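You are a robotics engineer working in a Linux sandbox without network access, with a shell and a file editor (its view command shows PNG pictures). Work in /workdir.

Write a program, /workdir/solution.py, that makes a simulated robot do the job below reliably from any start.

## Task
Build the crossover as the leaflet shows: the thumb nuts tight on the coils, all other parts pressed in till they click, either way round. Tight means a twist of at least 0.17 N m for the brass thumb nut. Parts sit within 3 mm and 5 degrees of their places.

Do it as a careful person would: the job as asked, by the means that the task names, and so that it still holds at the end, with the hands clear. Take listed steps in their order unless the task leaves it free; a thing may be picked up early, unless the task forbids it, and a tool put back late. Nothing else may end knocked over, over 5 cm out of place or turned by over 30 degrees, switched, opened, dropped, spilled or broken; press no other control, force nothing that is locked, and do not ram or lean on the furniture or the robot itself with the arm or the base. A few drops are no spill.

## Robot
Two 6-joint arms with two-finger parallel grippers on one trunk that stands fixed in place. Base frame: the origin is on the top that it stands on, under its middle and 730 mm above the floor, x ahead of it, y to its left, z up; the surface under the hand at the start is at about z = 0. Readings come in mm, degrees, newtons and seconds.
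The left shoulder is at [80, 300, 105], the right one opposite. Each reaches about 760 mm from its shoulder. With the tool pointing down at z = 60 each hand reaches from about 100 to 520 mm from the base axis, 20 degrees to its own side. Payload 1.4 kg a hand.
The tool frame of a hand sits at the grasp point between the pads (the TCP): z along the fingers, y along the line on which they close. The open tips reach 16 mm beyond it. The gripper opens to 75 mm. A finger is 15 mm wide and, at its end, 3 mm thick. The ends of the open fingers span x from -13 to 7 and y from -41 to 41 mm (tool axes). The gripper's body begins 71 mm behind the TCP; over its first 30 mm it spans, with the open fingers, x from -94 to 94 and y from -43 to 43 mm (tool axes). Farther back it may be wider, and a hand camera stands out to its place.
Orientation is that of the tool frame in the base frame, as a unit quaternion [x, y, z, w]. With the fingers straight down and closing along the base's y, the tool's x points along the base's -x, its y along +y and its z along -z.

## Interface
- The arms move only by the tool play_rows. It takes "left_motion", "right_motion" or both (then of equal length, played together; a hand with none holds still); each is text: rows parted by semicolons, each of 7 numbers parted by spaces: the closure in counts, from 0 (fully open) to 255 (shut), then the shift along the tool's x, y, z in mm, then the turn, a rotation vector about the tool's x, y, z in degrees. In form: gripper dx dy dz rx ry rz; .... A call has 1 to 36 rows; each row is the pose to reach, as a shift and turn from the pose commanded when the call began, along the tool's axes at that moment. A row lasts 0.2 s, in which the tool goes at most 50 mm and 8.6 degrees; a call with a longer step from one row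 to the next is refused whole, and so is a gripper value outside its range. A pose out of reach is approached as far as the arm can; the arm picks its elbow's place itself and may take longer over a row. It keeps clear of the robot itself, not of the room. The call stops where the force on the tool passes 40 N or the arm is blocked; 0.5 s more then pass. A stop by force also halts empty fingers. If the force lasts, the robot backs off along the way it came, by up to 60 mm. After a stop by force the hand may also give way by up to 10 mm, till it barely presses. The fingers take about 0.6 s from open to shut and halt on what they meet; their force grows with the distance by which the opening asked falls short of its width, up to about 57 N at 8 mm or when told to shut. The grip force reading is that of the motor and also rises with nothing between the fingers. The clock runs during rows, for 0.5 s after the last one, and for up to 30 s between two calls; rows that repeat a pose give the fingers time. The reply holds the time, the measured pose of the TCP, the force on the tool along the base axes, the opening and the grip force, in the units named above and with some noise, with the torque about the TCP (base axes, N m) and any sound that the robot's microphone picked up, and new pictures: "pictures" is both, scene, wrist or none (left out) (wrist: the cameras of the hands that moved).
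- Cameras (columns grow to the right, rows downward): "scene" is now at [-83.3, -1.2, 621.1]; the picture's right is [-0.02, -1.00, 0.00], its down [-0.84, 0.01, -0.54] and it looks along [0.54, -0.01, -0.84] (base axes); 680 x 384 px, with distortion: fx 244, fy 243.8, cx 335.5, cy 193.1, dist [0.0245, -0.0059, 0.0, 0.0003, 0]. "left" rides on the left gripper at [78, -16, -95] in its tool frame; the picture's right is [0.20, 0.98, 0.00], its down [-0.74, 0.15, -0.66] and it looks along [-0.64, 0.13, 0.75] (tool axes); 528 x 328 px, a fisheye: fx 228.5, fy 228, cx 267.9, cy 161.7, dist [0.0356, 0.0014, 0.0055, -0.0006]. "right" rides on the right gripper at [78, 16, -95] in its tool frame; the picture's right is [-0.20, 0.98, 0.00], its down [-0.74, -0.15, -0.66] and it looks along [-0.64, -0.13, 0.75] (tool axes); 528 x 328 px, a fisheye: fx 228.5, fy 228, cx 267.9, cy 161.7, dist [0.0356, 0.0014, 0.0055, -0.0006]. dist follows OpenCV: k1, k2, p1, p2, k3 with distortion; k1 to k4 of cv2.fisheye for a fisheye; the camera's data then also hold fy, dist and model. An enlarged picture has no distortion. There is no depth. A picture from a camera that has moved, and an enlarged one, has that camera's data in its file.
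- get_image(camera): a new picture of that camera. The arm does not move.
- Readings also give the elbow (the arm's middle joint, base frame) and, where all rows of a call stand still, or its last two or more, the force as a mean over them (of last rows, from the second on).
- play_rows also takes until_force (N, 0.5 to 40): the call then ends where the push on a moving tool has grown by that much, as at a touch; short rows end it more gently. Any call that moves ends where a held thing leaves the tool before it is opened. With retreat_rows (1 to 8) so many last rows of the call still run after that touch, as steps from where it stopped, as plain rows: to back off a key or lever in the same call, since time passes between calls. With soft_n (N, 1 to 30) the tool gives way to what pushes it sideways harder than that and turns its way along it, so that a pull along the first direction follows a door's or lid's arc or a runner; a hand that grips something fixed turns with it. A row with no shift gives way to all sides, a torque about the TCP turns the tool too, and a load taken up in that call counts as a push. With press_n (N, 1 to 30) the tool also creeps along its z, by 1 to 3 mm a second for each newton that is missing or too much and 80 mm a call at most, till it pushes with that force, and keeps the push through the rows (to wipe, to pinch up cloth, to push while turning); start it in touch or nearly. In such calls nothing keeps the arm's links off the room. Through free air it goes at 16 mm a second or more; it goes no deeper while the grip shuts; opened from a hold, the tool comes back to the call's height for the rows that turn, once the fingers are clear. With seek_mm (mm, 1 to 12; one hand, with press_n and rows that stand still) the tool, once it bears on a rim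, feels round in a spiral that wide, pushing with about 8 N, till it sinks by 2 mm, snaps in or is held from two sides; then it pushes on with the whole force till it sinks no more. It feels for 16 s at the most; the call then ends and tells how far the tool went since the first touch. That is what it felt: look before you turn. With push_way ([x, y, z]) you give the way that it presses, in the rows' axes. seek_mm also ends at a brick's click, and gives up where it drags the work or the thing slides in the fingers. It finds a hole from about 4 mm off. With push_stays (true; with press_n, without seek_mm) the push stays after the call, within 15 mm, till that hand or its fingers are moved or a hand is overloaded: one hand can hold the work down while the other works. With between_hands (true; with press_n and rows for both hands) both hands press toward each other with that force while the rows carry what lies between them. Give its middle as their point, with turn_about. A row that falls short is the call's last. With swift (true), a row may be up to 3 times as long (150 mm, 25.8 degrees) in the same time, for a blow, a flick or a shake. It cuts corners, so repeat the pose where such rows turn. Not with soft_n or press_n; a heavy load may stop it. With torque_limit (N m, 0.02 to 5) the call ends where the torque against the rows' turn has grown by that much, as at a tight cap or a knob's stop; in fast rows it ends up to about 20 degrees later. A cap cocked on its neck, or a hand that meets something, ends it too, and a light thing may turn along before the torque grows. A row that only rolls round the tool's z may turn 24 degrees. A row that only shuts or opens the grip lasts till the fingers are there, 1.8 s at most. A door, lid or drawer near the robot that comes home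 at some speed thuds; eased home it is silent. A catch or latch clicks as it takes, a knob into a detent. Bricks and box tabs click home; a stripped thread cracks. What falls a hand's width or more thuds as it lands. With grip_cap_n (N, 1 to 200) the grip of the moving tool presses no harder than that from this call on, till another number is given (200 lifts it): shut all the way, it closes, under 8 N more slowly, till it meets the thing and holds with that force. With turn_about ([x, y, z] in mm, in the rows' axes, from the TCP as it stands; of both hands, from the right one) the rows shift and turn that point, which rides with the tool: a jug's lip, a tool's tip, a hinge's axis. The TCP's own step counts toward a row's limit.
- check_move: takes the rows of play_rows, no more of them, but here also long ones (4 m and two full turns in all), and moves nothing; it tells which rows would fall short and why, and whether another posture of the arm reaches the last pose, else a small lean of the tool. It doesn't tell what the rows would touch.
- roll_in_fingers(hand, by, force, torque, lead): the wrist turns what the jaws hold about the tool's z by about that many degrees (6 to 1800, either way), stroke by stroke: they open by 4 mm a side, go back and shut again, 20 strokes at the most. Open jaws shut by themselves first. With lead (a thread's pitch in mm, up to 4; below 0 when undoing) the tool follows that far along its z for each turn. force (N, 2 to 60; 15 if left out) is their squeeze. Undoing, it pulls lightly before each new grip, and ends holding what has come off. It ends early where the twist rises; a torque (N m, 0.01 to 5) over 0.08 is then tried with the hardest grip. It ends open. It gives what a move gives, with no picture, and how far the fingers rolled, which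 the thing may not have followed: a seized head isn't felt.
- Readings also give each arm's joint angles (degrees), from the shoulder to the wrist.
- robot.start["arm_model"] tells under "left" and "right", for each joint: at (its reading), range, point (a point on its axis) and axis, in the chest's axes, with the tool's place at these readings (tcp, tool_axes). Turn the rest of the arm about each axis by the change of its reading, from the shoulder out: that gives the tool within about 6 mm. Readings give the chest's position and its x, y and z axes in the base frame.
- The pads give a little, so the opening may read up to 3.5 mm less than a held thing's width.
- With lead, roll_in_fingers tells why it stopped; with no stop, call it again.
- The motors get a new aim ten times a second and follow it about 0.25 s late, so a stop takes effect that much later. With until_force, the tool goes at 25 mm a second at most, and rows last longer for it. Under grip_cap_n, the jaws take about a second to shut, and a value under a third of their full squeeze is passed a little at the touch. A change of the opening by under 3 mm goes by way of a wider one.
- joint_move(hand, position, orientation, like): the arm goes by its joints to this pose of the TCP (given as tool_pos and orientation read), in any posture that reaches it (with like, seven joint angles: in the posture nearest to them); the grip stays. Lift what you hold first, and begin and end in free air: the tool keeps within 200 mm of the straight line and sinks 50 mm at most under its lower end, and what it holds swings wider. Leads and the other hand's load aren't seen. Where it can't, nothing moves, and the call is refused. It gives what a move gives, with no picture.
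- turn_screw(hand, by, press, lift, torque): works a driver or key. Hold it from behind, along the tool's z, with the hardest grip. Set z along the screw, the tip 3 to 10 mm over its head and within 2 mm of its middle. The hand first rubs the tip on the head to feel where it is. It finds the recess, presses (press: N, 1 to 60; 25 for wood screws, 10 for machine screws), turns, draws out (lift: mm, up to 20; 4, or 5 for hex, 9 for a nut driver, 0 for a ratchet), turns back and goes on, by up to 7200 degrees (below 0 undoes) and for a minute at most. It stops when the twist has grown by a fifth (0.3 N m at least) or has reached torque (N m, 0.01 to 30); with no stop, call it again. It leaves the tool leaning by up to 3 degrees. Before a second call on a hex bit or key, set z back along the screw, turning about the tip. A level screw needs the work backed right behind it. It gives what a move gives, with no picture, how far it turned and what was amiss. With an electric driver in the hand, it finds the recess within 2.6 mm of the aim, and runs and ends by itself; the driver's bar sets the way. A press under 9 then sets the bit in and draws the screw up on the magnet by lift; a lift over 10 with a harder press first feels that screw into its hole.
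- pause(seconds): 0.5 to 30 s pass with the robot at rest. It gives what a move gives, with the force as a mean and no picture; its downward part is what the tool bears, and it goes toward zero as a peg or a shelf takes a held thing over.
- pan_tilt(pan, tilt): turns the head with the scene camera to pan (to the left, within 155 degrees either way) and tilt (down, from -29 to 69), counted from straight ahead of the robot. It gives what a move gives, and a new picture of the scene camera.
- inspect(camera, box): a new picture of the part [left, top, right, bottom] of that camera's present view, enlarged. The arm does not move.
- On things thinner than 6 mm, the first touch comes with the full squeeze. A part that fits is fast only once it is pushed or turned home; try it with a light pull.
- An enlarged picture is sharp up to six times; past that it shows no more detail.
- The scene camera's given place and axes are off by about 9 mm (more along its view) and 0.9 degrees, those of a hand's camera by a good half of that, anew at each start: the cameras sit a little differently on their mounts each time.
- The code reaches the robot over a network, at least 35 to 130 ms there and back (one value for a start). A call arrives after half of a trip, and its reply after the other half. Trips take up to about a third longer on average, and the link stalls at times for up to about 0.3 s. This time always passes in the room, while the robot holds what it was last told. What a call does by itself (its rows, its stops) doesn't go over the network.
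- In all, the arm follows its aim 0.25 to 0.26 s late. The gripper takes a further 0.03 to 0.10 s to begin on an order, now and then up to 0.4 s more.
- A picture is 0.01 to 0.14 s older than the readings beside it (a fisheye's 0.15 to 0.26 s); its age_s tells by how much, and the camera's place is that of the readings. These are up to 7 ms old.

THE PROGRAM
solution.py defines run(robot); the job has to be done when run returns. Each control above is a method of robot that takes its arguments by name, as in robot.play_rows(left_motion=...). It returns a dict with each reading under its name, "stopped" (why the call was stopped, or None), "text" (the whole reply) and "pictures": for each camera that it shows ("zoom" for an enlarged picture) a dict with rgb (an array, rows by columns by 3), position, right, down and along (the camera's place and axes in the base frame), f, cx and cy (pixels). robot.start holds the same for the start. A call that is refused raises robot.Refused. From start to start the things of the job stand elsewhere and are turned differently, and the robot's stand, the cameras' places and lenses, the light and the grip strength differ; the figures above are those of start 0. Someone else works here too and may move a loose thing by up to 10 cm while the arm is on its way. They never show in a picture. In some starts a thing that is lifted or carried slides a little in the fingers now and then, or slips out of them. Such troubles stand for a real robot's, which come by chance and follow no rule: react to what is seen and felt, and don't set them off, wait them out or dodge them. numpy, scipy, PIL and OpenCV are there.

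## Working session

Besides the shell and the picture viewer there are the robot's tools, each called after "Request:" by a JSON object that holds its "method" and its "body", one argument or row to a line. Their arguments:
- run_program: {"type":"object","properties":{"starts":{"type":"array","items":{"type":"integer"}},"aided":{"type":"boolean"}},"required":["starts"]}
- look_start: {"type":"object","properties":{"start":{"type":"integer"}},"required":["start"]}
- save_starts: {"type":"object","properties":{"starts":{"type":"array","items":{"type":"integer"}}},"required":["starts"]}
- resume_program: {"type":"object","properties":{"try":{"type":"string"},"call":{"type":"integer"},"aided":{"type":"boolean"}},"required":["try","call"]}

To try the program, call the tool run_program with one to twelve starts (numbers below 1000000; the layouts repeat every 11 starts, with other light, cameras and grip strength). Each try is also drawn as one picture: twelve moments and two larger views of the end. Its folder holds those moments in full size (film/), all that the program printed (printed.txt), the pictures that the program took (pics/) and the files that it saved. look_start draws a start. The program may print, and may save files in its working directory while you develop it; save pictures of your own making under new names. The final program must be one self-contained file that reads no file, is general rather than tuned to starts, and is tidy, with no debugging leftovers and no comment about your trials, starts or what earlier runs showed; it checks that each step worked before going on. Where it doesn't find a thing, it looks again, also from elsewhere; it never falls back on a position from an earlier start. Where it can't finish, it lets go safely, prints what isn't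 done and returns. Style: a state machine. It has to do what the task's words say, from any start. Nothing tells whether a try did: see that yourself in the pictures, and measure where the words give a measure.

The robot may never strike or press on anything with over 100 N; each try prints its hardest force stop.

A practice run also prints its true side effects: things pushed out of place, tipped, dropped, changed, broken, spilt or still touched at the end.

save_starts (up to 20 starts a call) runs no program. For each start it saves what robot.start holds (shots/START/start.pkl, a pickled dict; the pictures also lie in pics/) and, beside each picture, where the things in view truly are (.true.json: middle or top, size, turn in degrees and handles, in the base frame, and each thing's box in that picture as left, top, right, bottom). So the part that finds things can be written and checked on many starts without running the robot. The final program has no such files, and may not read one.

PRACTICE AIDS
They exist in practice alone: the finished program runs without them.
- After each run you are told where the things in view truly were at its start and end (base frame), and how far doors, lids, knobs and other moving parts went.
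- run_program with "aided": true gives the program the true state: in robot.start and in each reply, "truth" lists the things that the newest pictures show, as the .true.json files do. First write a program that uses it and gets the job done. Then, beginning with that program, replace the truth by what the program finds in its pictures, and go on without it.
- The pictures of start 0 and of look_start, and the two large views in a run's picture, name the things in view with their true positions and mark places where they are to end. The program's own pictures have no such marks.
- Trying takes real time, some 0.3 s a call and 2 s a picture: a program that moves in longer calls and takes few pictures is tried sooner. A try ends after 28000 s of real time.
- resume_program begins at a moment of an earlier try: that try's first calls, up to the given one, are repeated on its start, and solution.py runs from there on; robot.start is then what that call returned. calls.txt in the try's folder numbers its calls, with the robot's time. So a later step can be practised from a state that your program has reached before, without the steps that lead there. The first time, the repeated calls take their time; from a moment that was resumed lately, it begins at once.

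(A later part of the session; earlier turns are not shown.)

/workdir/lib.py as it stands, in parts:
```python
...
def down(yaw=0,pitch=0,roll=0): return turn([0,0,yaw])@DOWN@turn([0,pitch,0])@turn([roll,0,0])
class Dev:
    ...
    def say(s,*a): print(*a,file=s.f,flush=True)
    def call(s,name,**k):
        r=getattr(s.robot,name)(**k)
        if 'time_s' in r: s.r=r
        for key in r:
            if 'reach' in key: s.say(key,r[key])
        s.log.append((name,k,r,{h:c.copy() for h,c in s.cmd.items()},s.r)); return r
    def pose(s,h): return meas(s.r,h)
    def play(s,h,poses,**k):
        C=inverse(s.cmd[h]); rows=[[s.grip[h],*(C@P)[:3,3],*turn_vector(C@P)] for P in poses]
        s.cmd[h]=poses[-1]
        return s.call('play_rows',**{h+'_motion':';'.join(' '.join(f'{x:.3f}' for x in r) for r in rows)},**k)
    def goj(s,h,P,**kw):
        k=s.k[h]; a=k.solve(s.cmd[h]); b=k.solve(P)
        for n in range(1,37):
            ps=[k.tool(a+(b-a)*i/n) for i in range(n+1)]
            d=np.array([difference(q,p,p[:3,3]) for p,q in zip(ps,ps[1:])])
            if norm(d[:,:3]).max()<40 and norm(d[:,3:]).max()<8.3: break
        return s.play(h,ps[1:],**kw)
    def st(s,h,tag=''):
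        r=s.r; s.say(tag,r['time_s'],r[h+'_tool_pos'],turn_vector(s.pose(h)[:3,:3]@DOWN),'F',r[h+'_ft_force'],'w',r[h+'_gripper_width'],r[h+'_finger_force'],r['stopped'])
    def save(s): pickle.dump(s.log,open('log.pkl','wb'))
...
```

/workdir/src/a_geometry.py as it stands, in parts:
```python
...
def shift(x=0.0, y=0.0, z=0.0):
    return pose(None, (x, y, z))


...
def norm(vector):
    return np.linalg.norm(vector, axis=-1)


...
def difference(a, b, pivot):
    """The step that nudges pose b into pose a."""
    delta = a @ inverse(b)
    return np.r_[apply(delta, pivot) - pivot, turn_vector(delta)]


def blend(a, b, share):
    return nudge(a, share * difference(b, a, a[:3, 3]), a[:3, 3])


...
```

```bash
cd /workdir && cat src/b_solids.py src/c_things.py src/d_vision.py
```

```text
# ----------------------------------------------------------------------------
# Solids: what the things are made of, for predicting pictures and clearances.
# ----------------------------------------------------------------------------

class Hull:
    """The convex hull of some points."""

    def __init__(self, material, points):
        self.material = material
        self.points = np.array(points, float)
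        self.planes = np.unique(ConvexHull(self.points).equations.round(5), axis=0)
        on = np.abs(self.points @ self.planes[:, :3].T + self.planes[:, 3]) < 0.02
        pairs = np.argwhere(np.triu(on.astype(int) @ on.T >= 2, 1))
        self.edges = self.points[pairs]
        self.centre = (self.points.min(0) + self.points.max(0)) / 2
        self.bound = norm(self.points - self.centre).max()

    def hit(self, eye, rays):
        """Distance along each ray to the surface, and the normal there."""
        slope = rays @ self.planes[:, :3].T
        with np.errstate(divide="ignore", invalid="ignore"):
            reach = -(self.planes[:, :3] @ eye + self.planes[:, 3]) / slope
        entering = np.where(slope < 0, reach, -np.inf)
        near, far = entering.max(1), np.where(slope >= 0, reach, np.inf).min(1)
        return np.where((near <= far) & (near > 0), near, np.inf), self.planes[entering.argmax(1), :3]

    def outline(self, eye):
        return self.edges

    def distance(self, points):
        return (points @ self.planes[:, :3].T + self.planes[:, 3]).max(-1)


class Drum:
    """An upright cylinder, a tube if it has a bore."""

    def __init__(self, material, radius, low, high, at=(0, 0), bore=0.0):
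        self.material, self.radius, self.bore = material, radius, bore
        self.low, self.high = low, high
        self.centre = np.r_[at, (low + high) / 2]
        self.bound = np.hypot(radius, (high - low) / 2)
        self.points = np.vstack([self._rim(radius, z, 16)[:-1] for z in (low, high)])
        rims = [self._rim(r, z, int(np.clip(5 * r, 16, 120)))
                for r in filter(None, (radius, bore))
                for z in ([high] if high - low < 0.3 else [low, high])]
        self.edges = np.concatenate([np.stack([rim[:-1], rim[1:]], 1) for rim in rims])

    def _rim(self, radius, z, count):
        angles = np.linspace(0, 2 * np.pi, count + 1)
        return np.c_[self.centre[:2] + radius * np.c_[np.cos(angles), np.sin(angles)], 0 * angles + z]

    def hit(self, eye, rays):
        start, flat = eye[:2] - self.centre[:2], rays[:, :2]
        square = np.maximum((flat ** 2).sum(1), 1e-12)
        closest = -(flat @ start) / square
        with np.errstate(divide="ignore", invalid="ignore"):
            outer, inner = (np.sqrt(closest ** 2 - (start @ start - r ** 2) / square)
                            for r in (self.radius, self.bore))
            ends = (np.array([[self.low], [self.high]]) - eye[2]) / rays[:, 2]
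        near = np.maximum(closest - outer, ends.min(0))
        far = np.minimum(closest + outer, ends.max(0))
        in_bore = (np.abs(near - closest) < inner) & (self.bore > 0)
        near = np.where(in_bore, closest + inner, near)
        radial = np.c_[unit(start + np.nan_to_num(near)[:, None] * flat), 0 * near]
        normal = np.where((near == ends.min(0))[:, None], -np.sign(rays[:, 2:]) * Z,
                          np.where(in_bore[:, None], -radial, radial))
        return np.where((near <= far) & (near > 0), near, np.inf), normal

    def outline(self, eye):
        away = eye[:2] - self.centre[:2]
        if norm(away) <= self.radius or self.high - self.low < 0.3:
            return self.edges
        angles = np.arctan2(away[1], away[0]) + np.array([-1, 1]) * np.arccos(self.radius / norm(away))
        sides = self.centre[:2] + self.radius * np.c_[np.cos(angles), np.sin(angles)]
        return np.concatenate([self.edges, [[[*side, self.low], [*side, self.high]] for side in sides]])

    def distance(self, points):
        offset = points - self.centre
        return np.maximum(norm(offset[..., :2]) - self.radius,
                          np.abs(offset[..., 2]) - (self.high - self.low) / 2)


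def box(material, size, low, high, at=(0, 0), bevel=0.0):
    half = np.r_[size, high - low] / 2
    corners = np.array(list(itertools.product((-1, 1), repeat=3)))
    cuts = bevel * (1 - np.eye(3)) if bevel else np.zeros((1, 3))
    return Hull(material, np.vstack([corners * (half - cut) for cut in cuts]) + np.r_[at, (low + high) / 2])


@dataclass
class Body:
    """Solids at a pose."""
    solids: list
    pose: np.ndarray

    def distance(self, points):
        local = apply(inverse(self.pose), points)
        return np.min([solid.distance(local) for solid in self.solids], axis=0)


def cast(bodies, eye, rays):
    """What each ray meets first: depth, body number, material number and normal."""
    depth = np.full(len(rays), np.inf)
    owner, material = np.full((2, len(rays)), -1)
    normal = np.zeros((len(rays), 3))
    for number, body in enumerate(bodies):
        local_eye, local_rays = apply(inverse(body.pose), eye), rays @ body.pose[:3, :3]
        for solid in body.solids:
            way = solid.centre - local_eye
            chosen = np.flatnonzero((local_rays @ way) ** 2 >= way @ way - solid.bound ** 2)
            if len(chosen):
                reach, facing = solid.hit(local_eye, local_rays[chosen])
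                nearer = reach < depth[chosen]
                chosen = chosen[nearer]
                depth[chosen], owner[chosen] = reach[nearer], number
                material[chosen] = MATERIALS.index(solid.material)
                normal[chosen] = facing[nearer] @ body.pose[:3, :3].T
    return depth, owner, material, normal


# ----------------------------------------------------------------------------
# The kit. The board's frame lies in the middle of its top: x away from the
# robot, y to the left. A part's frame lies in its middle, z up.
# ----------------------------------------------------------------------------

PALETTE = {
    "mat": (112, 116, 124), "wood": (165, 130, 95), "board": (25, 90, 48), "trace": (45, 125, 70),
    "white": (195, 190, 185), "black": (35, 33, 35), "brass": (160, 120, 45), "copper": (130, 62, 28),
    "steel": (160, 158, 155), "green": (75, 160, 80), "orange": (220, 110, 30), "yellow": (185, 150, 25),
    "blue": (35, 70, 160), "red": (165, 38, 38), "finger": (48, 46, 48),
}
MATERIALS = list(PALETTE)
COLOURS = np.log(np.array(list(PALETTE.values()), float) + 10)

BOARD_SIZE, MAT_SIZE = (160, 310), (330, 740)
MAT_TOP, TABLE_TOP = -12.0, -23.0
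STUDS = {"large coil": (40, 85), "medium coil": (40, 8), "small coil": (40, -60)}
COILS = {"large coil": (29, 30), "medium coil": (24, 26), "small coil": (19, 22)}
RINGS = {"yellow": (-37, 95), "blue": (-37, 47), "red": (-37, 3), "black": (-37, -36)}
CANS = {"yellow": (17, 45), "blue": (14.5, 40), "red": (12, 35), "black": (10.5, 30)}
CLIPS = [(-40, -72), (-40, -105)]
TERMINALS = [(0, 139), (0, -139)]
FUSE_HOLDER = (48, -112)
STUD_END, RING_HEIGHT, WALL_HEIGHT = 11.0, 8.0, 6.0


def board_solids():
    solids = [box("board", BOARD_SIZE, -1.6, 0), box("wood", BOARD_SIZE, MAT_TOP, -1.6)]
    solids += [box("trace", (4.8, 240), 0, 0.03, (x, 0)) for x in (1.7, -68.2)]
    solids += [Drum("steel", 2.7, 0, 0.8, (72 * a, 147 * b)) for a in (-1, 1) for b in (-1, 1)]
    for name, (x, y) in STUDS.items():
        radius, height = COILS[name]
        solids += [Drum("brass", 3.1, height, height + STUD_END, (x, y)),
                   Drum("board", 3.0, 0, height, (x, y)),
                   Drum("white", radius + 1.5, 0, 0.06, (x - 0.25, y), radius - 0.2),
                   box("trace", (36, 4.8), 0, 0.03, (21, y))]
    for colour, (x, y) in RINGS.items():
        radius = CANS[colour][0] + 0.35
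        solids += [Drum("white", radius + 4, 0, RING_HEIGHT, (x, y), radius),
                   Drum(colour, radius, 0, 0.1, (x, y)), box("trace", (70, 4.8), 0, 0.03, (-33, y))]
    for (x, y), side in itertools.product(CLIPS, (-1, 1)):
        solids += [box("brass", (30, 2.4), 0, WALL_HEIGHT, (x, y + 7.65 * side)),
                   box("brass", (2.4, 8), 0, WALL_HEIGHT, (x + 25.6 * side, y))]
    sockets = [(*at, 36.9, 16.9) for at in TERMINALS] + [(*FUSE_HOLDER, 10.9, 28.9)]
    for (x, y, length, width), side in itertools.product(sockets, (-1, 1)):
        solids += [box("black", (length + 4, 2), 0, WALL_HEIGHT, (x, y + side * (width / 2 + 1))),
                   box("black", (2, width), 0, WALL_HEIGHT, (x + side * (length / 2 + 1), y))]
    return solids


def ground_solids():
    length, width = np.array(MAT_SIZE) / 2

    def outline(inset, heights):
        corner = [(20 * np.cos(a) - 20 - inset, 20 * np.sin(a) - 20 - inset) for a in np.radians([0, 45, 90])]
        return [(a * (length + x), b * (width + y), z)
                for x, y in corner for a in (-1, 1) for b in (-1, 1) for z in heights]

    solids = [Hull("mat", outline(1.5, (MAT_TOP - 1, MAT_TOP))), Hull("wood", outline(0, (TABLE_TOP, MAT_TOP - 0.5))),
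              box("wood", (1500, 2000), TABLE_TOP - 20, TABLE_TOP)]
    for side in (-1, 1):
        solids += [box("black", (6, 124), MAT_TOP, MAT_TOP + 8, (84 * side, 0)),
                   box("black", (64, 6), MAT_TOP, MAT_TOP + 8, (0, 159 * side))]
    return solids


BOARD, GROUND = board_solids(), ground_solids()


# ----------------------------------------------------------------------------
# Pictures, and fitting a body's pose to the edges in them.
# ----------------------------------------------------------------------------

def camera_pose(picture):
    axes = np.array([picture["right"], picture["down"], picture["along"]]).T
    return pose(Rotation.from_matrix(axes).as_matrix(), picture["position"])


class View:
    """An undistorted picture in log colours, with its camera's pose."""

    def __init__(self, picture, camera):
        self.pose = camera
        self.f, self.middle = picture["f"], np.array([picture["cx"], picture["cy"]])
        self.rgb = np.asarray(picture["rgb"])
        self.size = np.array(self.rgb.shape[1::-1])
        self.colours = np.log(self.rgb.astype(np.float32) + 10)
        self._blurred = {}

    @property
    def eye(self):
        return self.pose[:3, 3]

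    def project(self, points):
        local = apply(inverse(self.pose), points)
        return self.middle + self.f * local[..., :2] / np.maximum(local[..., 2:], 1.0)

    def rays(self, pixels):
        flat = (np.asarray(pixels) - self.middle) / self.f
        return unit(np.concatenate([flat, np.ones_like(flat[..., :1])], -1)) @ self.pose[:3, :3].T

    def inside(self, pixels, border=2):
        return ((pixels >= border) & (pixels <= self.size - 1 - border)).all(-1)

    def sample(self, pixels, blur):
        if blur not in self._blurred:
            self._blurred[blur] = cv2.GaussianBlur(self.colours, (0, 0), blur)
        return cv2.remap(self._blurred[blur], pixels.astype(np.float32), None, cv2.INTER_LINEAR,
                         borderMode=cv2.BORDER_REPLICATE)


@dataclass
class Edges:
    """Points on a body's visible edges, with the colour step expected across each."""
    points: np.ndarray
    pixels: np.ndarray
    normals: np.ndarray
    steps: np.ndarray
    creases: np.ndarray


def visible_edges(view, body, others, spacing):
    eye = apply(inverse(body.pose), view.eye)
    segments = np.concatenate([solid.outline(eye) for solid in body.solids])
    along = segments[:, 1] - segments[:, 0]
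    ends = view.project(apply(body.pose, segments))
    lengths = np.minimum(norm(ends[:, 1] - ends[:, 0]), 2000)
    total = np.cumsum(lengths)
    marks = np.arange(spacing / 2, total[-1], spacing)
    index = np.searchsorted(total, marks)
    points = segments[index, 1] - along[index] * ((total[index] - marks) / lengths[index])[:, None]
    pixels = view.project(apply(body.pose, points))
    seen = view.inside(pixels, 4)
    points, pixels, index = points[seen], pixels[seen], index[seen]
    tangent = unit(view.project(apply(body.pose, points + 0.1 * unit(along[index]))) - pixels)
    normals = np.c_[tangent[:, 1], -tangent[:, 0]]
    rays = view.rays(np.vstack([pixels - 0.25 * normals, pixels + 0.25 * normals]))
    depth, owner, material, facing = (a.reshape(2, len(points), *a.shape[1:])
                                      for a in cast([body, *others], view.eye, rays))
    distance = norm(points - eye)
    slack = 0.3 + distance / view.f
    visible = (((owner == 0) & (np.abs(depth - distance) < 4 * slack)).any(0)
               & (depth > distance - 4 * slack).all(0) & (material >= 0).all(0))
    shade = COLOURS[material] + 0.45 * (facing[..., 2:] - 1)
    steps = shade[1] - shade[0]
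    creases = material[0] == material[1]
    keep = visible & np.where(creases, (facing[0] * facing[1]).sum(1) < 0.5, norm(steps) > 0.25)
    return Edges(points[keep], pixels[keep], normals[keep], steps[keep], creases[keep])


def edge_strength(change, edges):
    """How well changes of colour match the expected steps. Hue counts more than brightness."""
    steps = edges.steps[:, None]
    light, expected_light = change.mean(-1), steps.mean(-1)
    hue, expected_hue = change - light[..., None], steps - expected_light[..., None]
    size = np.sqrt(6 * (expected_hue ** 2).sum(-1) + expected_light ** 2) + 1e-6
    match = (6 * (hue * expected_hue).sum(-1) + light * expected_light) / size
    actual = np.sqrt(6 * (hue ** 2).sum(-1) + light ** 2) + 1e-6
    match = np.maximum(match, 0) ** 2 / actual / np.maximum(size, 0.5)
    return np.where(edges.creases[:, None], np.minimum(np.abs(light), 0.2), match)


def edge_profiles(view, edges, step, count=12):
    """Edge strength at offsets along each edge's normal."""
    offsets = step * np.arange(-count - 1, count + 2)
    line = view.sample(edges.pixels[:, None] + offsets[:, None] * edges.normals[:, None], 0.3 + 0.5 * step)
    return offsets[1:-1], edge_strength(line[:, 2:] - line[:, :-2], edges)


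def best_shift(view, edges, reach, step):
    """The shift of the whole outline in the picture that meets most edges."""
    offsets, strength = edge_profiles(view, edges, step, int(1.5 * reach / step) + 1)
    grid = np.arange(-reach, reach + 1, step)
    shifts = np.stack(np.meshgrid(grid, grid), -1).reshape(-1, 2)
    moved = edges.pixels[:, None] + shifts
    across = step * edges.normals[:, None]
    blur = 0.3 + 0.5 * step
    change = view.sample(moved + across, blur) - view.sample(moved - across, blur)
    return shifts[np.minimum(edge_strength(change, edges), 0.5).sum(0).argmax()]


def information(shift_spread, turn_spread, axes=np.eye(3)):
    """Weight matrix of a pose known to these spreads along and about the axes."""
    weight = np.zeros((6, 6))
    weight[:3, :3] = axes @ np.diag(np.ones(3) / np.square(shift_spread)) @ axes.T
    weight[3:, 3:] = axes @ np.diag(np.ones(3) / np.square(turn_spread)) @ axes.T
    return weight


@dataclass
class Fit:
    pose: np.ndarray
    support: float
    weight: np.ndarray
    count: int


def fit_pose(view, body, others, prior, steps, spacing=5.0, expected=None):
    """Move the body until its edges lie on those of the picture.

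    prior weighs the departure from the expected pose, by default the first one.
    steps are the pixel sizes of the search, from coarse to fine.
    """
    now = body.pose
    expected = now if expected is None else expected
    result = Fit(now, 0.0, np.zeros((6, 6)), 0)
    for step in steps:
        edges = visible_edges(view, Body(body.solids, now), others, spacing)
        if len(edges.points) < 12:
            return Fit(now, 0.0, np.zeros((6, 6)), 0)
        offsets, strength = edge_profiles(view, edges, step)
        peak = (strength[:, 1:-1] >= strength[:, :-2]) & (strength[:, 1:-1] > strength[:, 2:])
        curve = np.minimum(strength[:, :-2] - 2 * strength[:, 1:-1] + strength[:, 2:], -1e-6)
        places = offsets[1:-1] + step * np.clip((strength[:, :-2] - strength[:, 2:]) / (2 * curve), -0.5, 0.5)
        merit = peak * np.minimum(strength[:, 1:-1], 0.6) ** 2
        for spread in step * np.array([5, 4, 3, 2.2, 1.6, 1.2]):
            points, pivot = apply(now, edges.points), now[:3, 3]
            pixels = view.project(points)
            gaps = places - ((pixels - edges.pixels) * edges.normals).sum(1)[:, None]
            share = merit * np.exp(-0.5 * (gaps / spread) ** 2)
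            share /= share.sum(1, keepdims=True) + 0.006
            trust = share.sum(1)
            local = apply(inverse(view.pose), points)
            gradient = np.c_[edges.normals, -(edges.normals * local[:, :2]).sum(1) / local[:, 2]]
            gradient = (gradient * view.f / local[:, 2:]) @ view.pose[:3, :3].T
            jacobian = np.c_[gradient, np.radians(np.cross(points - pivot, gradient))]
            scale = min(1.0, 60 / len(points)) / (0.5 * spread) ** 2
            weight = scale * (jacobian.T * trust) @ jacobian
            pull = scale * jacobian.T @ (share * gaps).sum(1) + prior @ difference(expected, now, pivot)
            now = nudge(now, np.linalg.solve(weight + prior, pull), pivot)
        result = Fit(now, float(trust[~edges.creases].mean()), weight, len(points))
    return result
```

```bash
cd /workdir && cat lib.py lib2.py mont.py solution.py fingermodel.py
```

```text
import pickle, os, sys, time, glob, json
for _f in sorted(glob.glob('/workdir/src/a_*.py')): exec(compile(open(_f).read(),_f,'exec'))
np.set_printoptions(precision=2, suppress=True, linewidth=200)
def meas(r,h): return pose(Rotation.from_quat(r[h+'_orientation']).as_matrix(), r[h+'_tool_pos'])
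def campose(p): return pose(Rotation.from_matrix(np.array([p['right'],p['down'],p['along']]).T).as_matrix(),p['position'])
def down(yaw=0,pitch=0,roll=0): return turn([0,0,yaw])@DOWN@turn([0,pitch,0])@turn([roll,0,0])
class Dev:
    def __init__(s,robot):
        s.robot=robot; s.r=robot.start; s.log=[]; s.grip={'left':0,'right':0}; s.f=open('log.txt','w')
        s.cmd={h:pose(DOWN,s.r[h+'_tool_pos']) for h in HANDS}
        s.k={h:Kinematics(s.r['arm_model'][h],pose(np.array(s.r['chest axes']).T,s.r['chest position'])) for h in HANDS}
        s.log.append(('start',{},s.r,dict(s.cmd),s.r))
    def say(s,*a): print(*a,file=s.f,flush=True)
    def call(s,name,**k):
        r=getattr(s.robot,name)(**k)
        if 'time_s' in r: s.r=r
        for key in r:
            if 'reach' in key: s.say(key,r[key])
        s.log.append((name,k,r,{h:c.copy() for h,c in s.cmd.items()},s.r)); return r
    def pose(s,h): return meas(s.r,h)
    def play(s,h,poses,**k):
        C=inverse(s.cmd[h]); rows=[[s.grip[h],*(C@P)[:3,3],*turn_vector(C@P)] for P in poses]
        s.cmd[h]=poses[-1]
        return s.call('play_rows',**{h+'_motion':';'.join(' '.join(f'{x:.3f}' for x in r) for r in rows)},**k)
    def goj(s,h,P,**kw):
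        k=s.k[h]; a=k.solve(s.cmd[h]); b=k.solve(P)
        for n in range(1,37):
            ps=[k.tool(a+(b-a)*i/n) for i in range(n+1)]
            d=np.array([difference(q,p,p[:3,3]) for p,q in zip(ps,ps[1:])])
            if norm(d[:,:3]).max()<40 and norm(d[:,3:]).max()<8.3: break
        return s.play(h,ps[1:],**kw)
    def st(s,h,tag=''):
        r=s.r; s.say(tag,r['time_s'],r[h+'_tool_pos'],turn_vector(s.pose(h)[:3,:3]@DOWN),'F',r[h+'_ft_force'],'w',r[h+'_gripper_width'],r[h+'_finger_force'],r['stopped'])
    def save(s): pickle.dump(s.log,open('log.pkl','wb'))
def scenebox(p,P,half):
    c=apply(inverse(campose(p)),P); u=c[0]/c[2]; v=c[1]/c[2]; r2=u*u+v*v; g=1+p['dist'][0]*r2+p['dist'][1]*r2*r2
    x=p['cx']+p['f']*u*g; y=p['cy']+p['f']*v*g
    return [int(x-half*1.77),int(y-half),int(x+half*1.77),int(y+half)]
def fishbox(p,P,half):
    c=apply(inverse(campose(p)),P); r=np.hypot(c[0],c[1]); t=np.arctan2(r,c[2]); g=t*(1+p['dist'][0]*t*t+p['dist'][1]*t**4+p['dist'][2]*t**6)/r
    x=p['cx']+p['f']*c[0]*g; y=p['cy']+p['f']*c[1]*g
    return [int(max(0,x-half)),int(max(0,y-half)),int(min(528,x+half)),int(min(328,y+half))]
from lib import *
for _f in sorted(glob.glob('/workdir/src/[b-d]_*.py')): exec(compile(open(_f).read(),_f,'exec'))
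from mont import mont
def draw(view,body,others=(),sp=3,im=None,col=(255,0,255),z=1):
    if im is None: im=cv2.resize(np.ascontiguousarray(view.rgb[:,:,::-1]),None,fx=z,fy=z,interpolation=cv2.INTER_CUBIC)
    e=visible_edges(view,body,list(others),sp)
    for p,c in zip(e.pixels,e.creases):
        q=(p+.5)*z-.5; im[int(round(q[1])),int(round(q[0]))]=(255,255,0) if c else col
    return im
import sys, cv2, numpy as np
def mont(ims, cols, out, w=None):
    ims=[cv2.imread(i) if isinstance(i,str) else i for i in ims]
    if w: ims=[cv2.resize(i,(w,int(i.shape[0]*w/i.shape[1])),interpolation=cv2.INTER_AREA if w<i.shape[1] else cv2.INTER_CUBIC) for i in ims]
    H=max(i.shape[0] for i in ims); W=max(i.shape[1] for i in ims)
    rows=(len(ims)+cols-1)//cols
    m=np.zeros((rows*H,cols*W,3),np.uint8)
    for k,i in enumerate(ims): m[k//cols*H:k//cols*H+i.shape[0],k%cols*W:k%cols*W+i.shape[1]]=i
    cv2.imwrite(out,m)
if __name__=='__main__':
    mont(sys.argv[3:],int(sys.argv[1]),'/workdir/v/m.png',int(sys.argv[2]) or None)
import sys; sys.path.insert(0,'/workdir')
from lib import *
def run(robot):
    d=Dev(robot)
    for h in HANDS: d.cmd[h]=d.pose(h)
    for h,sg in (('left',1),('right',-1)):
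        d.goj(h,pose(down(-105*sg),[210,170*sg,100]))
        for g in (0,110,200):
            d.grip[h]=g; d.play(h,[d.cmd[h]]*4); d.st(h,g)
            d.call('inspect',camera=h,box=[190,90,350,220])
        d.grip[h]=0
        d.goj(h,pose(down(0),[300,300*sg,130]))
    d.save()
F0=dict(t0=1.5,t1=2.8,t2=7,t3=20,b0=-4,b1=-8,b2=-24,b3=-52,f0=5.5,gap=0.0,lean=1.0,z2=-3.)
def fingers(p,w):
    zs=[16,14,p['z2'],-30]; S=[]
    for s in (-1,1):
        sec=[[(x,s*(w/2+p['gap']+y+p['lean']*(16-z)/46),z) for x in ((p['f0'] if i==0 else 7),p[f'b{i}']) for y in (0,p[f't{i}']*(1 if x>0 or i<2 else .5))] for i,z in enumerate(zs)]
        S+=[Hull('finger',a+b) for a,b in zip(sec,sec[1:])]
    return S
SKY=[box('mat',(3000,3000),300,310),box('mat',(10,3000),-1000,310,(-400,0))]
```

View /workdir/start0/pics/000_scene.png

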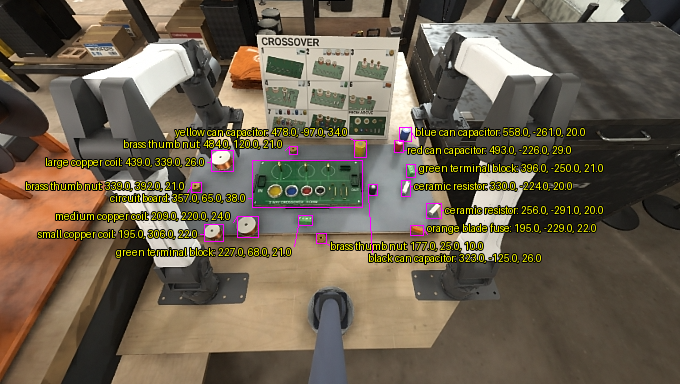

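```bash
cd /workdir && ls shots/0 shots/0/pics runs runs/006_start0 && python3 -c "
import json
d=json.load(open('shots/0/pics/000_scene.true.json'))
print(json.dumps(d)[:5000])"
```

```text
runs:
002_start0
003_start0
004_start0
005_start3
005_start9
006_start0
006_start10
006_start6
006_start7
007_start0
007_start6
007_start7
008_start0
009_start3
010_start1
010_start3
010_start9

runs/006_start0:
calls.txt
film
film.png
log.txt
part_0.png
part_1.png
part_2.png
part_3.png
part_4.png
part_5.png
part_6.png
part_7.png
pics
printed.txt
solution.py

shots/0:
pics
start.pkl

shots/0/pics:
000_left.json
000_left.png
000_left.true.json
000_right.json
000_right.png
000_right.true.json
000_scene.json
000_scene.png
000_scene.true.json
{"time_s": 0.0, "things": [{"name": "large copper coil", "centre": [439.0, 339.0, 26.0], "size": [58.0, 58.0, 30.0], "yaw": 177.0, "tilt": 0, "foot_top_z": [11.0, 41.0], "box": [211, 150, 233, 171]}, {"name": "medium copper coil", "centre": [209.0, 220.0, 24.0], "size": [48.0, 48.0, 26.0], "yaw": -47.0, "tilt": 0, "foot_top_z": [11.0, 37.0], "box": [237, 216, 258, 237]}, {"name": "small copper coil", "centre": [195.0, 306.0, 22.0], "size": [38.0, 38.0, 22.0], "yaw": -26.0, "tilt": 0, "foot_top_z": [11.0, 33.0], "box": [204, 224, 223, 241]}, {"name": "brass thumb nut", "centre": [339.0, 392.0, 21.0], "size": [25.0, 25.0, 19.0], "yaw": -101.0, "tilt": 0, "foot_top_z": [11.0, 30.0], "box": [191, 182, 201, 192]}, {"name": "brass thumb nut", "centre": [177.0, 25.0, 10.0], "size": [25.0, 25.0, 19.0], "yaw": -119.0, "tilt": 0, "foot_top_z": [0.0, 19.0], "box": [316, 233, 326, 243]}, {"name": "brass thumb nut", "centre": [484.0, 120.0, 21.0], "size": [25.0, 25.0, 19.0], "yaw": -150.0, "tilt": 0, "foot_top_z": [11.0, 30.0], "box": [289, 146, 297, 154]}, {"name":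 "ceramic resistor", "centre": [330.0, -224.0, 20.0], "size": [12.0, 48.0, 17.0], "yaw": -116.0, "tilt": 0, "foot_top_z": [11.0, 28.0], "box": [401, 180, 410, 196]}, {"name": "ceramic resistor", "centre": [256.0, -291.0, 20.0], "size": [12.0, 48.0, 17.0], "yaw": -137.0, "tilt": 0, "foot_top_z": [11.0, 28.0], "box": [426, 203, 441, 218]}, {"name": "green terminal block", "centre": [227.0, 68.0, 21.0], "size": [16.0, 36.0, 20.0], "yaw": -5.0, "tilt": 0, "foot_top_z": [11.0, 31.0], "box": [298, 215, 312, 225]}, {"name": "green terminal block", "centre": [396.0, -250.0, 21.0], "size": [16.0, 36.0, 20.0], "yaw": 93.0, "tilt": 0, "foot_top_z": [11.0, 31.0], "box": [406, 164, 415, 177]}, {"name": "orange blade fuse", "centre": [195.0, -229.0, 22.0], "size": [28.0, 10.0, 22.0], "yaw": -110.0, "tilt": 0, "foot_top_z": [11.0, 33.0], "box": [410, 225, 423, 235]}, {"name": "yellow can capacitor", "centre": [478.0, -97.0, 34.0], "size": [34.0, 34.0, 45.0], "yaw": 41.0, "tilt": 0, "foot_top_z": [11.0, 56.0], "box": [354, 140, 366, 157]}, {"name": "blue can capacitor", "centre": [558.0, -261.0, 20.0], "size": [29.0, 29.0, 40.0], "yaw": 65.0, "tilt": 0, "foot_top_z": [0.0, 40.0], "box": [399, 127, 411, 141]}, {"name": "red can capacitor", "centre": [493.0, -226.0, 29.0], "size": [24.0, 24.0, 35.0], "yaw": 13.0, "tilt": 0, "foot_top_z": [11.0, 46.0], "box": [394, 140, 403, 152]}, {"name": "black can capacitor", "centre": [323.0, -125.0, 26.0], "size": [21.0, 21.0, 30.0], "yaw": 7.0, "tilt": 0, "foot_top_z": [11.0, 41.0], "box": [368, 184, 377, 195]}, {"name": "circuit board", "centre": [357.0, 65.0, 38.0], "size": [310.0, 160.0, 53.0], "yaw": -90.0, "tilt": 0, "foot_top_z": [11.0, 64.0], "box": [252, 160, 362, 207]}]}
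```

```bash
cd /workdir && ls runs/007_start0 runs/007_start6 runs/007_start7 runs/006_start10 && python3 mont.py 4 400 runs/006_start0/part_*.png && cat runs/007_start0/solution.py
```

```text
runs/006_start10:
calls.txt
film
film.png
log.pkl
log.txt
part_0.png
part_1.png
pics
printed.txt
solution.py

runs/007_start0:
calls.txt
film
film.png
log.pkl
log.txt
part_0.png
part_1.png
part_2.png
part_3.png
pics
printed.txt
solution.py

runs/007_start6:
calls.txt
film
film.png
log.pkl
log.txt
part_0.png
part_1.png
pics
printed.txt
solution.py

runs/007_start7:
calls.txt
film
film.png
log.pkl
log.txt
part_0.png
part_1.png
pics
printed.txt
solution.py
import sys; sys.path.insert(0,'/workdir')
from lib import *
def run(robot):
    d=Dev(robot); p0=robot.start['pictures']
    for h in HANDS: d.cmd[h]=d.pose(h)
    seen=set(); info=[]
    for t in robot.start['truth']:
        if 'board' in t['name']: continue
        key=(t['name'],t['tilt']>45)
        if t['tilt']<45 and ('capac' not in t['name'] or key in seen or 'centre' in t and robot.start['truth'][0]['centre'][0]!=439): continue
        seen.add(key)
        c=np.array(t['centre']); h='left' if c[1]>0 else 'right'; k=d.k[h]; best=None
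        for yaw,pt in itertools.product(range(-180,180,15),(0,15,30)):
            P=pose(down(yaw,-pt),c)@shift(25,0,-70); m=min(k.margin(k.solve(P)),k.margin(k.solve(shift(0,0,15)@P)))
            sc=min(m,8)-pt*.1-0.05*abs(wrap(yaw-t['yaw']-30,180))
            if best is None or sc>best[0]: best=(sc,P)
        P=best[1]
        d.goj(h,shift(0,0,15)@P); d.goj(h,P)
        pic=dict(p0[h]); M=d.pose(h)@inverse(meas(robot.start,h))@campose(p0[h])
        pic.update(position=M[:3,3],right=M[:3,0],down=M[:3,1],along=M[:3,2])
        r=d.call('inspect',camera=h,box=fishbox(pic,c,58))
        cv2.imwrite(f"part_{len(info)}.png",r['pictures']['zoom']['rgb'][:,:,::-1]); info.append(t); d.say(t)
        d.goj(h,shift(0,0,15)@P)
    d.save()
```

View /workdir/v/m.png

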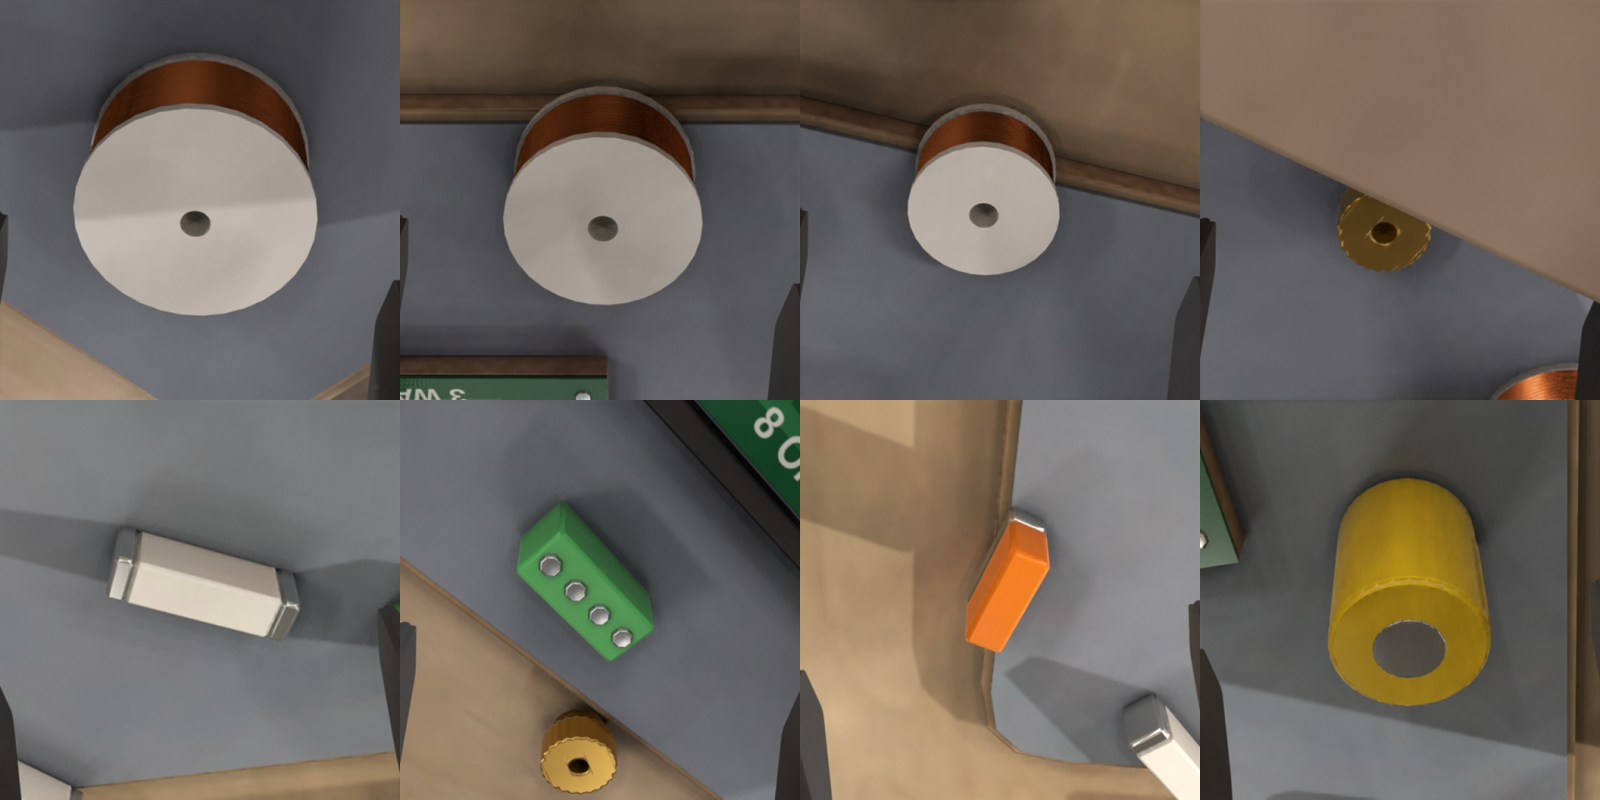

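```bash
cd /workdir && cat > exp.py <<'EOF'
from lib import *
class Exp(Dev):
    def __init__(s,robot):
        super().__init__(robot)
        for h in HANDS: s.cmd[h]=s.pose(h)
    def truth(s,name,near,cam='scene'):
        r=s.call('get_image',camera=cam)
        c=[t for t in r['truth'] if name in t['name']]
        if not c: s.say('not seen',name); return None
        t=min(c,key=lambda t:norm(np.array(t['centre'])-near)); s.say('   T',t['name'],t['centre'],t['yaw'],t['tilt'],t['foot_top_z']); return t
    def line(s,h,P,step=20,**k):
        A=s.cmd[h]; d=difference(P,A,A[:3,3]); n=int(max(1,np.ceil(max(norm(d[:3])/step,norm(d[3:])/8))))
        return s.play(h,[blend(A,P,(i+1)/n) for i in range(n)],**k)
    def g(s,h,v,n=4,**k):
        s.grip[h]=v; r=s.play(h,[s.cmd[h]]*n,**k); s.st(h,'grip'); return r
    def txt(s,r): s.say('   >>',' | '.join(l for l in r['text'].split('\n') if not l.startswith(('left_','right_','chest','head','time_s','truth'))) [:600])
    def servo(s,h,name,goal,n=2):
        for i in range(n):
            t=s.truth(name,goal,h); e=np.array(goal)-t['centre']
            if norm(e[:2])<0.6: break
            s.line(h,shift(*e)@s.cmd[h]); s.st(h,'servo')
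EOF
cat > solution.py <<'EOF'
import sys; sys.path.insert(0,'/workdir')
from exp import *
def run(robot):
    d=Exp(robot); h='left'
    d.goj(h,pose(down(-40),[209,220,100])); d.line(h,pose(down(-40),[209,220,33])); d.st(h,'down')
    d.g(h,255); d.line(h,pose(down(-40),[209,220,110])); d.st(h,'up'); t=d.truth('medium',[209,220,100],h)
    d.goj(h,pose(down(-40),[397,73,95])); d.st(h,'over')
    d.servo(h,'medium',[397,73,82],3)
    d.line(h,shift(2,0,0)@d.cmd[h]); d.st(h,'off'); d.truth('medium',[397,73,82],h)
    r=d.line(h,shift(0,0,-8)@d.cmd[h]); d.st(h,'near')
    r=d.play(h,[d.cmd[h]]*10,press_n=10,seek_mm=5,pictures='wrist'); d.st(h,'seek'); d.txt(r); d.say(list(r.keys()))
    d.truth('medium',[397,73,50],h)
    r=d.play(h,[d.cmd[h]]*2); d.st(h,'after'); d.txt(r)
    d.save()
EOF
```

```text
(no output)
```

Request:
{"method": "run_program", "body": {
  "starts": [0],
  "aided": true
}}

```text
start 0: the program ran to its end; ended at 22 s after 18 calls; force stops 0; side effects: xo coil medium is still touched; picture: runs/011_start0/film.png
truly, at the start (base frame, mm): large copper coil middle [439.0, 339.0, 26.0], turned 177.0 degrees; medium copper coil middle [209.0, 220.0, 24.0], turned -47.0 degrees; small copper coil middle [195.0, 306.0, 22.0], turned -26.0 degrees; brass thumb nut middle [339.0, 392.0, 21.0], turned -101.0 degrees; brass thumb nut middle [177.0, 25.0, 10.0], turned -119.0 degrees; brass thumb nut middle [484.0, 120.0, 21.0], turned -150.0 degrees; ceramic resistor middle [330.0, -224.0, 20.0], turned -116.0 degrees; ceramic resistor middle [256.0, -291.0, 20.0], turned -137.0 degrees; green terminal block middle [227.0, 68.0, 21.0], turned -5.0 degrees; green terminal block middle [396.0, -250.0, 21.0], turned 93.0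 degrees; orange blade fuse middle [195.0, -229.0, 22.0], turned -110.0 degrees; yellow can capacitor middle [478.0, -97.0, 34.0], turned 41.0 degrees; blue can capacitor middle [558.0, -261.0, 20.0], turned 65.0 degrees; red can capacitor middle [493.0, -226.0, 29.0], turned 13.0 degrees; black can capacitor middle [323.0, -125.0, 26.0], turned 7.0 degrees; circuit board middle [357.0, 65.0, 38.0], turned -90.0 degrees
truly, at the end (base frame, mm): large copper coil middle [439.0, 339.0, 26.0], turned 177.0 degrees; medium copper coil middle [397.0, 74.0, 37.0], turned -51.0 degrees; small copper coil middle [195.0, 306.0, 22.0], turned -26.0 degrees; brass thumb nut middle [177.0, 25.0, 10.0], turned -119.0 degrees; brass thumb nut middle [484.0, 120.0, 21.0], turned -150.0 degrees; ceramic resistor middle [330.0, -224.0, 20.0], turned -116.0 degrees; ceramic resistor middle [256.0, -291.0, 20.0], turned -137.0 degrees; green terminal block middle [227.0, 68.0, 21.0], turned -5.0 degrees; green terminal block middle [396.0, -250.0, 21.0], turned 93.0 degrees; orange blade fuse middle [195.0, -229.0, 22.0], turned -110.0 degrees; yellow can capacitor middle [478.0, -97.0, 34.0], turned 41.0 degrees; blue can capacitor middle [558.0, -261.0, 20.0], turned 65.0 degrees; red can capacitor middle [493.0, -226.0, 29.0], turned 14.0 degrees; black can capacitor middle [323.0, -125.0, 26.0], turned 7.0 degrees; circuit board middle [357.0, 65.0, 38.0], turned -90.0 degrees; crossover kit board middle [357.0, 65.0, 10.0], turned -90.0 degrees
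```

```bash
cd /workdir && cat runs/011_start0/log.txt
```

```text
down 3.3 [208.9, 220.2, 34.7] [ -0.35   0.   -39.88] F [0.5, 0.8, 0.4] w 74.9 0.1 None
grip 4.9 [208.4, 221.5, 33.8] [  0.12   0.   -39.99] F [0.3, -0.4, 0.3] w 46.8 57.2 None
up 6.3 [207.6, 221.6, 108.7] [  0.23   0.47 -39.88] F [-0.4, 0.5, -3.3] w 46.8 56.7 None
   T medium copper coil [207.0, 218.0, 98.0] -48.0 1 [85.0, 112.0]
over 8.5 [399.4, 76.9, 91.0] [  0.23   0.35 -39.88] F [-6.0, 4.8, -3.5] w 46.8 57.1 None
   T medium copper coil [397.0, 71.0, 81.0] -48.0 0 [67.0, 94.0]
servo 9.5 [399.1, 76.8, 91.5] [  0.12   0.35 -39.99] F [-1.4, 0.9, -1.4] w 46.8 56.9 None
   T medium copper coil [396.0, 71.0, 81.0] -48.0 1 [68.0, 94.0]
servo 10.4 [399.1, 77.5, 91.6] [  0.12   0.35 -39.88] F [-0.1, -0.2, -1.8] w 46.8 57.1 None
   T medium copper coil [396.0, 72.0, 81.0] -48.0 1 [68.0, 94.0]
servo 11.3 [398.8, 78.1, 92.6] [  0.23   0.58 -39.88] F [-0.6, 0.3, -2.1] w 46.8 57.0 None
off 12.1 [400.5, 77.9, 95.0] [  0.12   0.12 -39.88] F [-1.0, 0.4, -2.4] w 46.8 56.7 None
   T medium copper coil [397.0, 71.0, 85.0] -48.0 1 [71.0, 98.0]
near 13.0 [401.0, 77.3, 89.2] [  0.12   0.   -39.88] F [2.9, -2.8, 0.2] w 46.8 56.3 None
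seek 20.8 [400.0, 79.4, 46.8] [ -0.12   1.05 -39.88] F [-2.3, 2.5, -1.8] w 46.1 54.0 stopped in row 10 (left hand): it sank and bears again, or is held from two sides; the commanded pose is now the measured one
   >> left joints allow a turn about the tool's z of: [110.0, -130.0] | the left tool went since the first touch: [0.4, 2.3, -36.8] | stopped in row 10 (left hand): it sank and bears again, or is held from two sides; the commanded pose is now the measured one
['stopped', 'text', 'time_s', 'left_tool_pos', 'left_orientation', 'left_ft_force', 'left_mean force', 'left_moment', 'left_gripper_width', 'left_finger_force', 'left_joint angles', 'left_elbow', 'right_tool_pos', 'right_orientation', 'right_ft_force', 'right_mean force', 'right_moment', 'right_gripper_width', 'right_finger_force', 'right_joint angles', 'right_elbow', "left joints allow a turn about the tool's z of", 'the left tool went since the first touch', 'chest position', 'chest axes', 'head pan, tilt', 'stopped in row 10 (left hand)', 'truth', 'pictures']
   T medium copper coil [397.0, 74.0, 37.0] -51.0 1 [24.0, 51.0]
after 22.0 [400.2, 79.3, 46.5] [ -0.12   1.05 -39.88] F [-2.2, 1.5, -2.2] w 46.1 54.0 None
   >> left joints allow a turn about the tool's z of: [110.0, -130.0]
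```

```bash
cd /workdir && cat > solution.py <<'EOF'
import sys; sys.path.insert(0,'/workdir')
from exp import *
def run(robot):
    d=Exp(robot); h='left'
    d.g(h,0); d.truth('medium',[397,73,50],h); d.line(h,pose(down(-40),[400,79,110]))
    d.goj(h,pose(down(-90),[177,29,90])); d.line(h,pose(down(-90),[177,29,22])); d.st(h,'down')
    d.g(h,255); d.line(h,pose(down(-90),[177,29,110])); d.st(h,'up'); t=d.truth('nut',[177,25,100],h)
    d.goj(h,pose(down(-40),[400,79,95])); d.st(h,'over')
    d.servo(h,'nut',[397,73,76],3)
    r=d.play(h,[d.cmd[h]]*10,press_n=6,seek_mm=4,pictures='wrist'); d.st(h,'seek'); d.txt(r)
    d.cmd[h]=d.pose(h)
    d.truth('nut',[397,73,50],h)
    for i in range(4):
        r=d.call('roll_in_fingers',hand=h,by=360,lead=1.0,torque=0.25,force=15); d.st(h,'roll'); d.txt(r)
        d.truth('nut',[397,73,50],h)
    d.save()
EOF
cat > /tmp/x <<'EOF'
EOF
tail -3 runs/011_start0/calls.txt
```

```text
16 20.8 s play_rows
17 20.9 s get_image
18 22.0 s play_rows
```

Request:
{"method": "resume_program", "body": {
  "try": "011_start0",
  "call": 18,
  "aided": true
}}

```text
start 0: the program ran to its end; ended at 310 s after 25 calls; force stops 0; side effects: none; picture: runs/012_start0/film.png
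truly, at the start (base frame, mm): large copper coil middle [439.0, 339.0, 26.0], turned 177.0 degrees; medium copper coil middle [209.0, 220.0, 24.0], turned -47.0 degrees; small copper coil middle [195.0, 306.0, 22.0], turned -26.0 degrees; brass thumb nut middle [339.0, 392.0, 21.0], turned -101.0 degrees; brass thumb nut middle [177.0, 25.0, 10.0], turned -119.0 degrees; brass thumb nut middle [484.0, 120.0, 21.0], turned -150.0 degrees; ceramic resistor middle [330.0, -224.0, 20.0], turned -116.0 degrees; ceramic resistor middle [256.0, -291.0, 20.0], turned -137.0 degrees; green terminal block middle [227.0, 68.0, 21.0], turned -5.0 degrees; green terminal block middle [396.0, -250.0, 21.0], turned 93.0 degrees; orange blade fuse middle [195.0, -229.0, 22.0], turned -110.0 degrees; yellow can capacitor middle [478.0, -97.0, 34.0], turned 41.0 degrees; blue can capacitor middle [558.0, -261.0, 20.0], turned 65.0 degrees; red can capacitor middle [493.0, -226.0, 29.0], turned 13.0 degrees; black can capacitor middle [323.0, -125.0, 26.0], turned 7.0 degrees; circuit board middle [357.0, 65.0, 38.0], turned -90.0 degrees
truly, at the end (base frame, mm): large copper coil middle [439.0, 339.0, 26.0], turned 177.0 degrees; medium copper coil middle [398.0, 72.0, 35.0], turned -45.0 degrees; small copper coil middle [195.0, 306.0, 22.0], turned -26.0 degrees; brass thumb nut middle [398.0, 72.0, 63.0], turned -166.0 degrees; brass thumb nut middle [484.0, 120.0, 21.0], turned -150.0 degrees; ceramic resistor middle [330.0, -224.0, 20.0], turned -116.0 degrees; ceramic resistor middle [256.0, -291.0, 20.0], turned -137.0 degrees; green terminal block middle [227.0, 68.0, 21.0], turned -5.0 degrees; green terminal block middle [396.0, -250.0, 21.0], turned 93.0 degrees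; orange blade fuse middle [195.0, -229.0, 22.0], turned -110.0 degrees; yellow can capacitor middle [478.0, -97.0, 34.0], turned 41.0 degrees; blue can capacitor middle [558.0, -261.0, 20.0], turned 65.0 degrees; red can capacitor middle [493.0, -226.0, 29.0], turned 13.0 degrees; black can capacitor middle [323.0, -125.0, 26.0], turned 7.0 degrees; circuit board middle [358.0, 64.0, 38.0], turned -90.0 degrees; crossover kit board middle [357.0, 65.0, 10.0], turned -90.0 degrees
```

```bash
cd /workdir && cat runs/012*/log.txt
```

```text
grip 23.1 [401.2, 78.5, 45.0] [  0.23   1.52 -39.88] F [1.6, -0.1, 1.2] w 75.0 0.1 None
   T medium copper coil [397.0, 73.0, 35.0] -50.0 0 [22.0, 48.0]
down 28.3 [178.0, 27.9, 27.2] [ -0.13  -0.51 -89.84] F [0.2, 0.1, 4.6] w 74.9 0.1 None
grip 30.1 [185.1, 27.3, 28.0] [  1.27  -2.17 -90.07] F [1.0, -0.4, 5.5] w 23.7 56.9 None
up 31.7 [180.9, 29.8, 103.3] [  1.15  -0.   -90.  ] F [0.1, -2.8, -0.6] w 23.7 56.8 None
   T brass thumb nut [172.0, 26.0, 85.0] -121.0 4 [74.0, 96.0]
over 33.8 [399.9, 81.9, 95.1] [  0.35  -0.23 -40.13] F [-5.0, 4.0, -2.6] w 23.7 57.2 None
   T brass thumb nut [394.0, 79.0, 78.0] -71.0 2 [68.0, 88.0]
servo 34.8 [404.8, 76.6, 91.5] [  0.35  -0.23 -39.99] F [-4.3, 2.6, -2.7] w 23.7 57.0 None
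   T brass thumb nut [399.0, 74.0, 75.0] -71.0 2 [64.0, 85.0]
servo 35.7 [403.1, 73.7, 91.8] [  0.35  -0.35 -40.13] F [0.3, -0.5, -0.4] w 23.7 56.9 None
   T brass thumb nut [397.0, 71.0, 75.0] -71.0 2 [64.0, 85.0]
servo 36.6 [402.2, 74.6, 92.4] [  0.47   0.   -40.13] F [-0.1, -0.1, -0.7] w 23.7 56.2 None
seek 54.8 [404.0, 77.0, 79.4] [ -0.47  -1.05 -39.62] F [-3.1, 1.2, 8.3] w 23.7 56.9 None
   >> left joints allow a turn about the tool's z of: [110.0, -130.0] | the left tool went since the first touch: [0.0, 0.1, -0.2]
   T brass thumb nut [397.0, 73.0, 63.0] -71.0 0 [54.0, 73.0]
roll 115.5 [397.9, 73.3, 63.5] [   0.16    1.45 -157.62] F [-0.8, 0.7, -1.0] w 74.5 0.1 None
   >> fingers rolled: 92.0 | strokes: 4
   T brass thumb nut [397.0, 73.0, 63.0] -165.0 0 [54.0, 73.0]
roll 180.6 [393.9, 70.6, 47.0] [   0.81    3.06 -158.3 ] F [0.5, -0.3, 0.0] w 74.7 0.0 None
   >> fingers rolled: 3.0 | strokes: 3
   T brass thumb nut [397.0, 73.0, 63.0] -165.0 0 [54.0, 73.0]
roll 244.8 [392.2, 70.1, 37.7] [   1.78    3.88 -159.08] F [1.0, -0.2, -0.1] w 74.7 0.0 None
   >> fingers rolled: 3.0 | strokes: 3
   T brass thumb nut [397.0, 73.0, 63.0] -165.0 0 [54.0, 73.0]
roll 309.6 [387.2, 69.6, 37.1] [   2.11    5.35 -159.51] F [0.6, -0.6, -0.2] w 74.6 0.1 None
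   >> fingers rolled: 3.0 | strokes: 3
   T brass thumb nut [398.0, 72.0, 63.0] -166.0 0 [54.0, 73.0]
```

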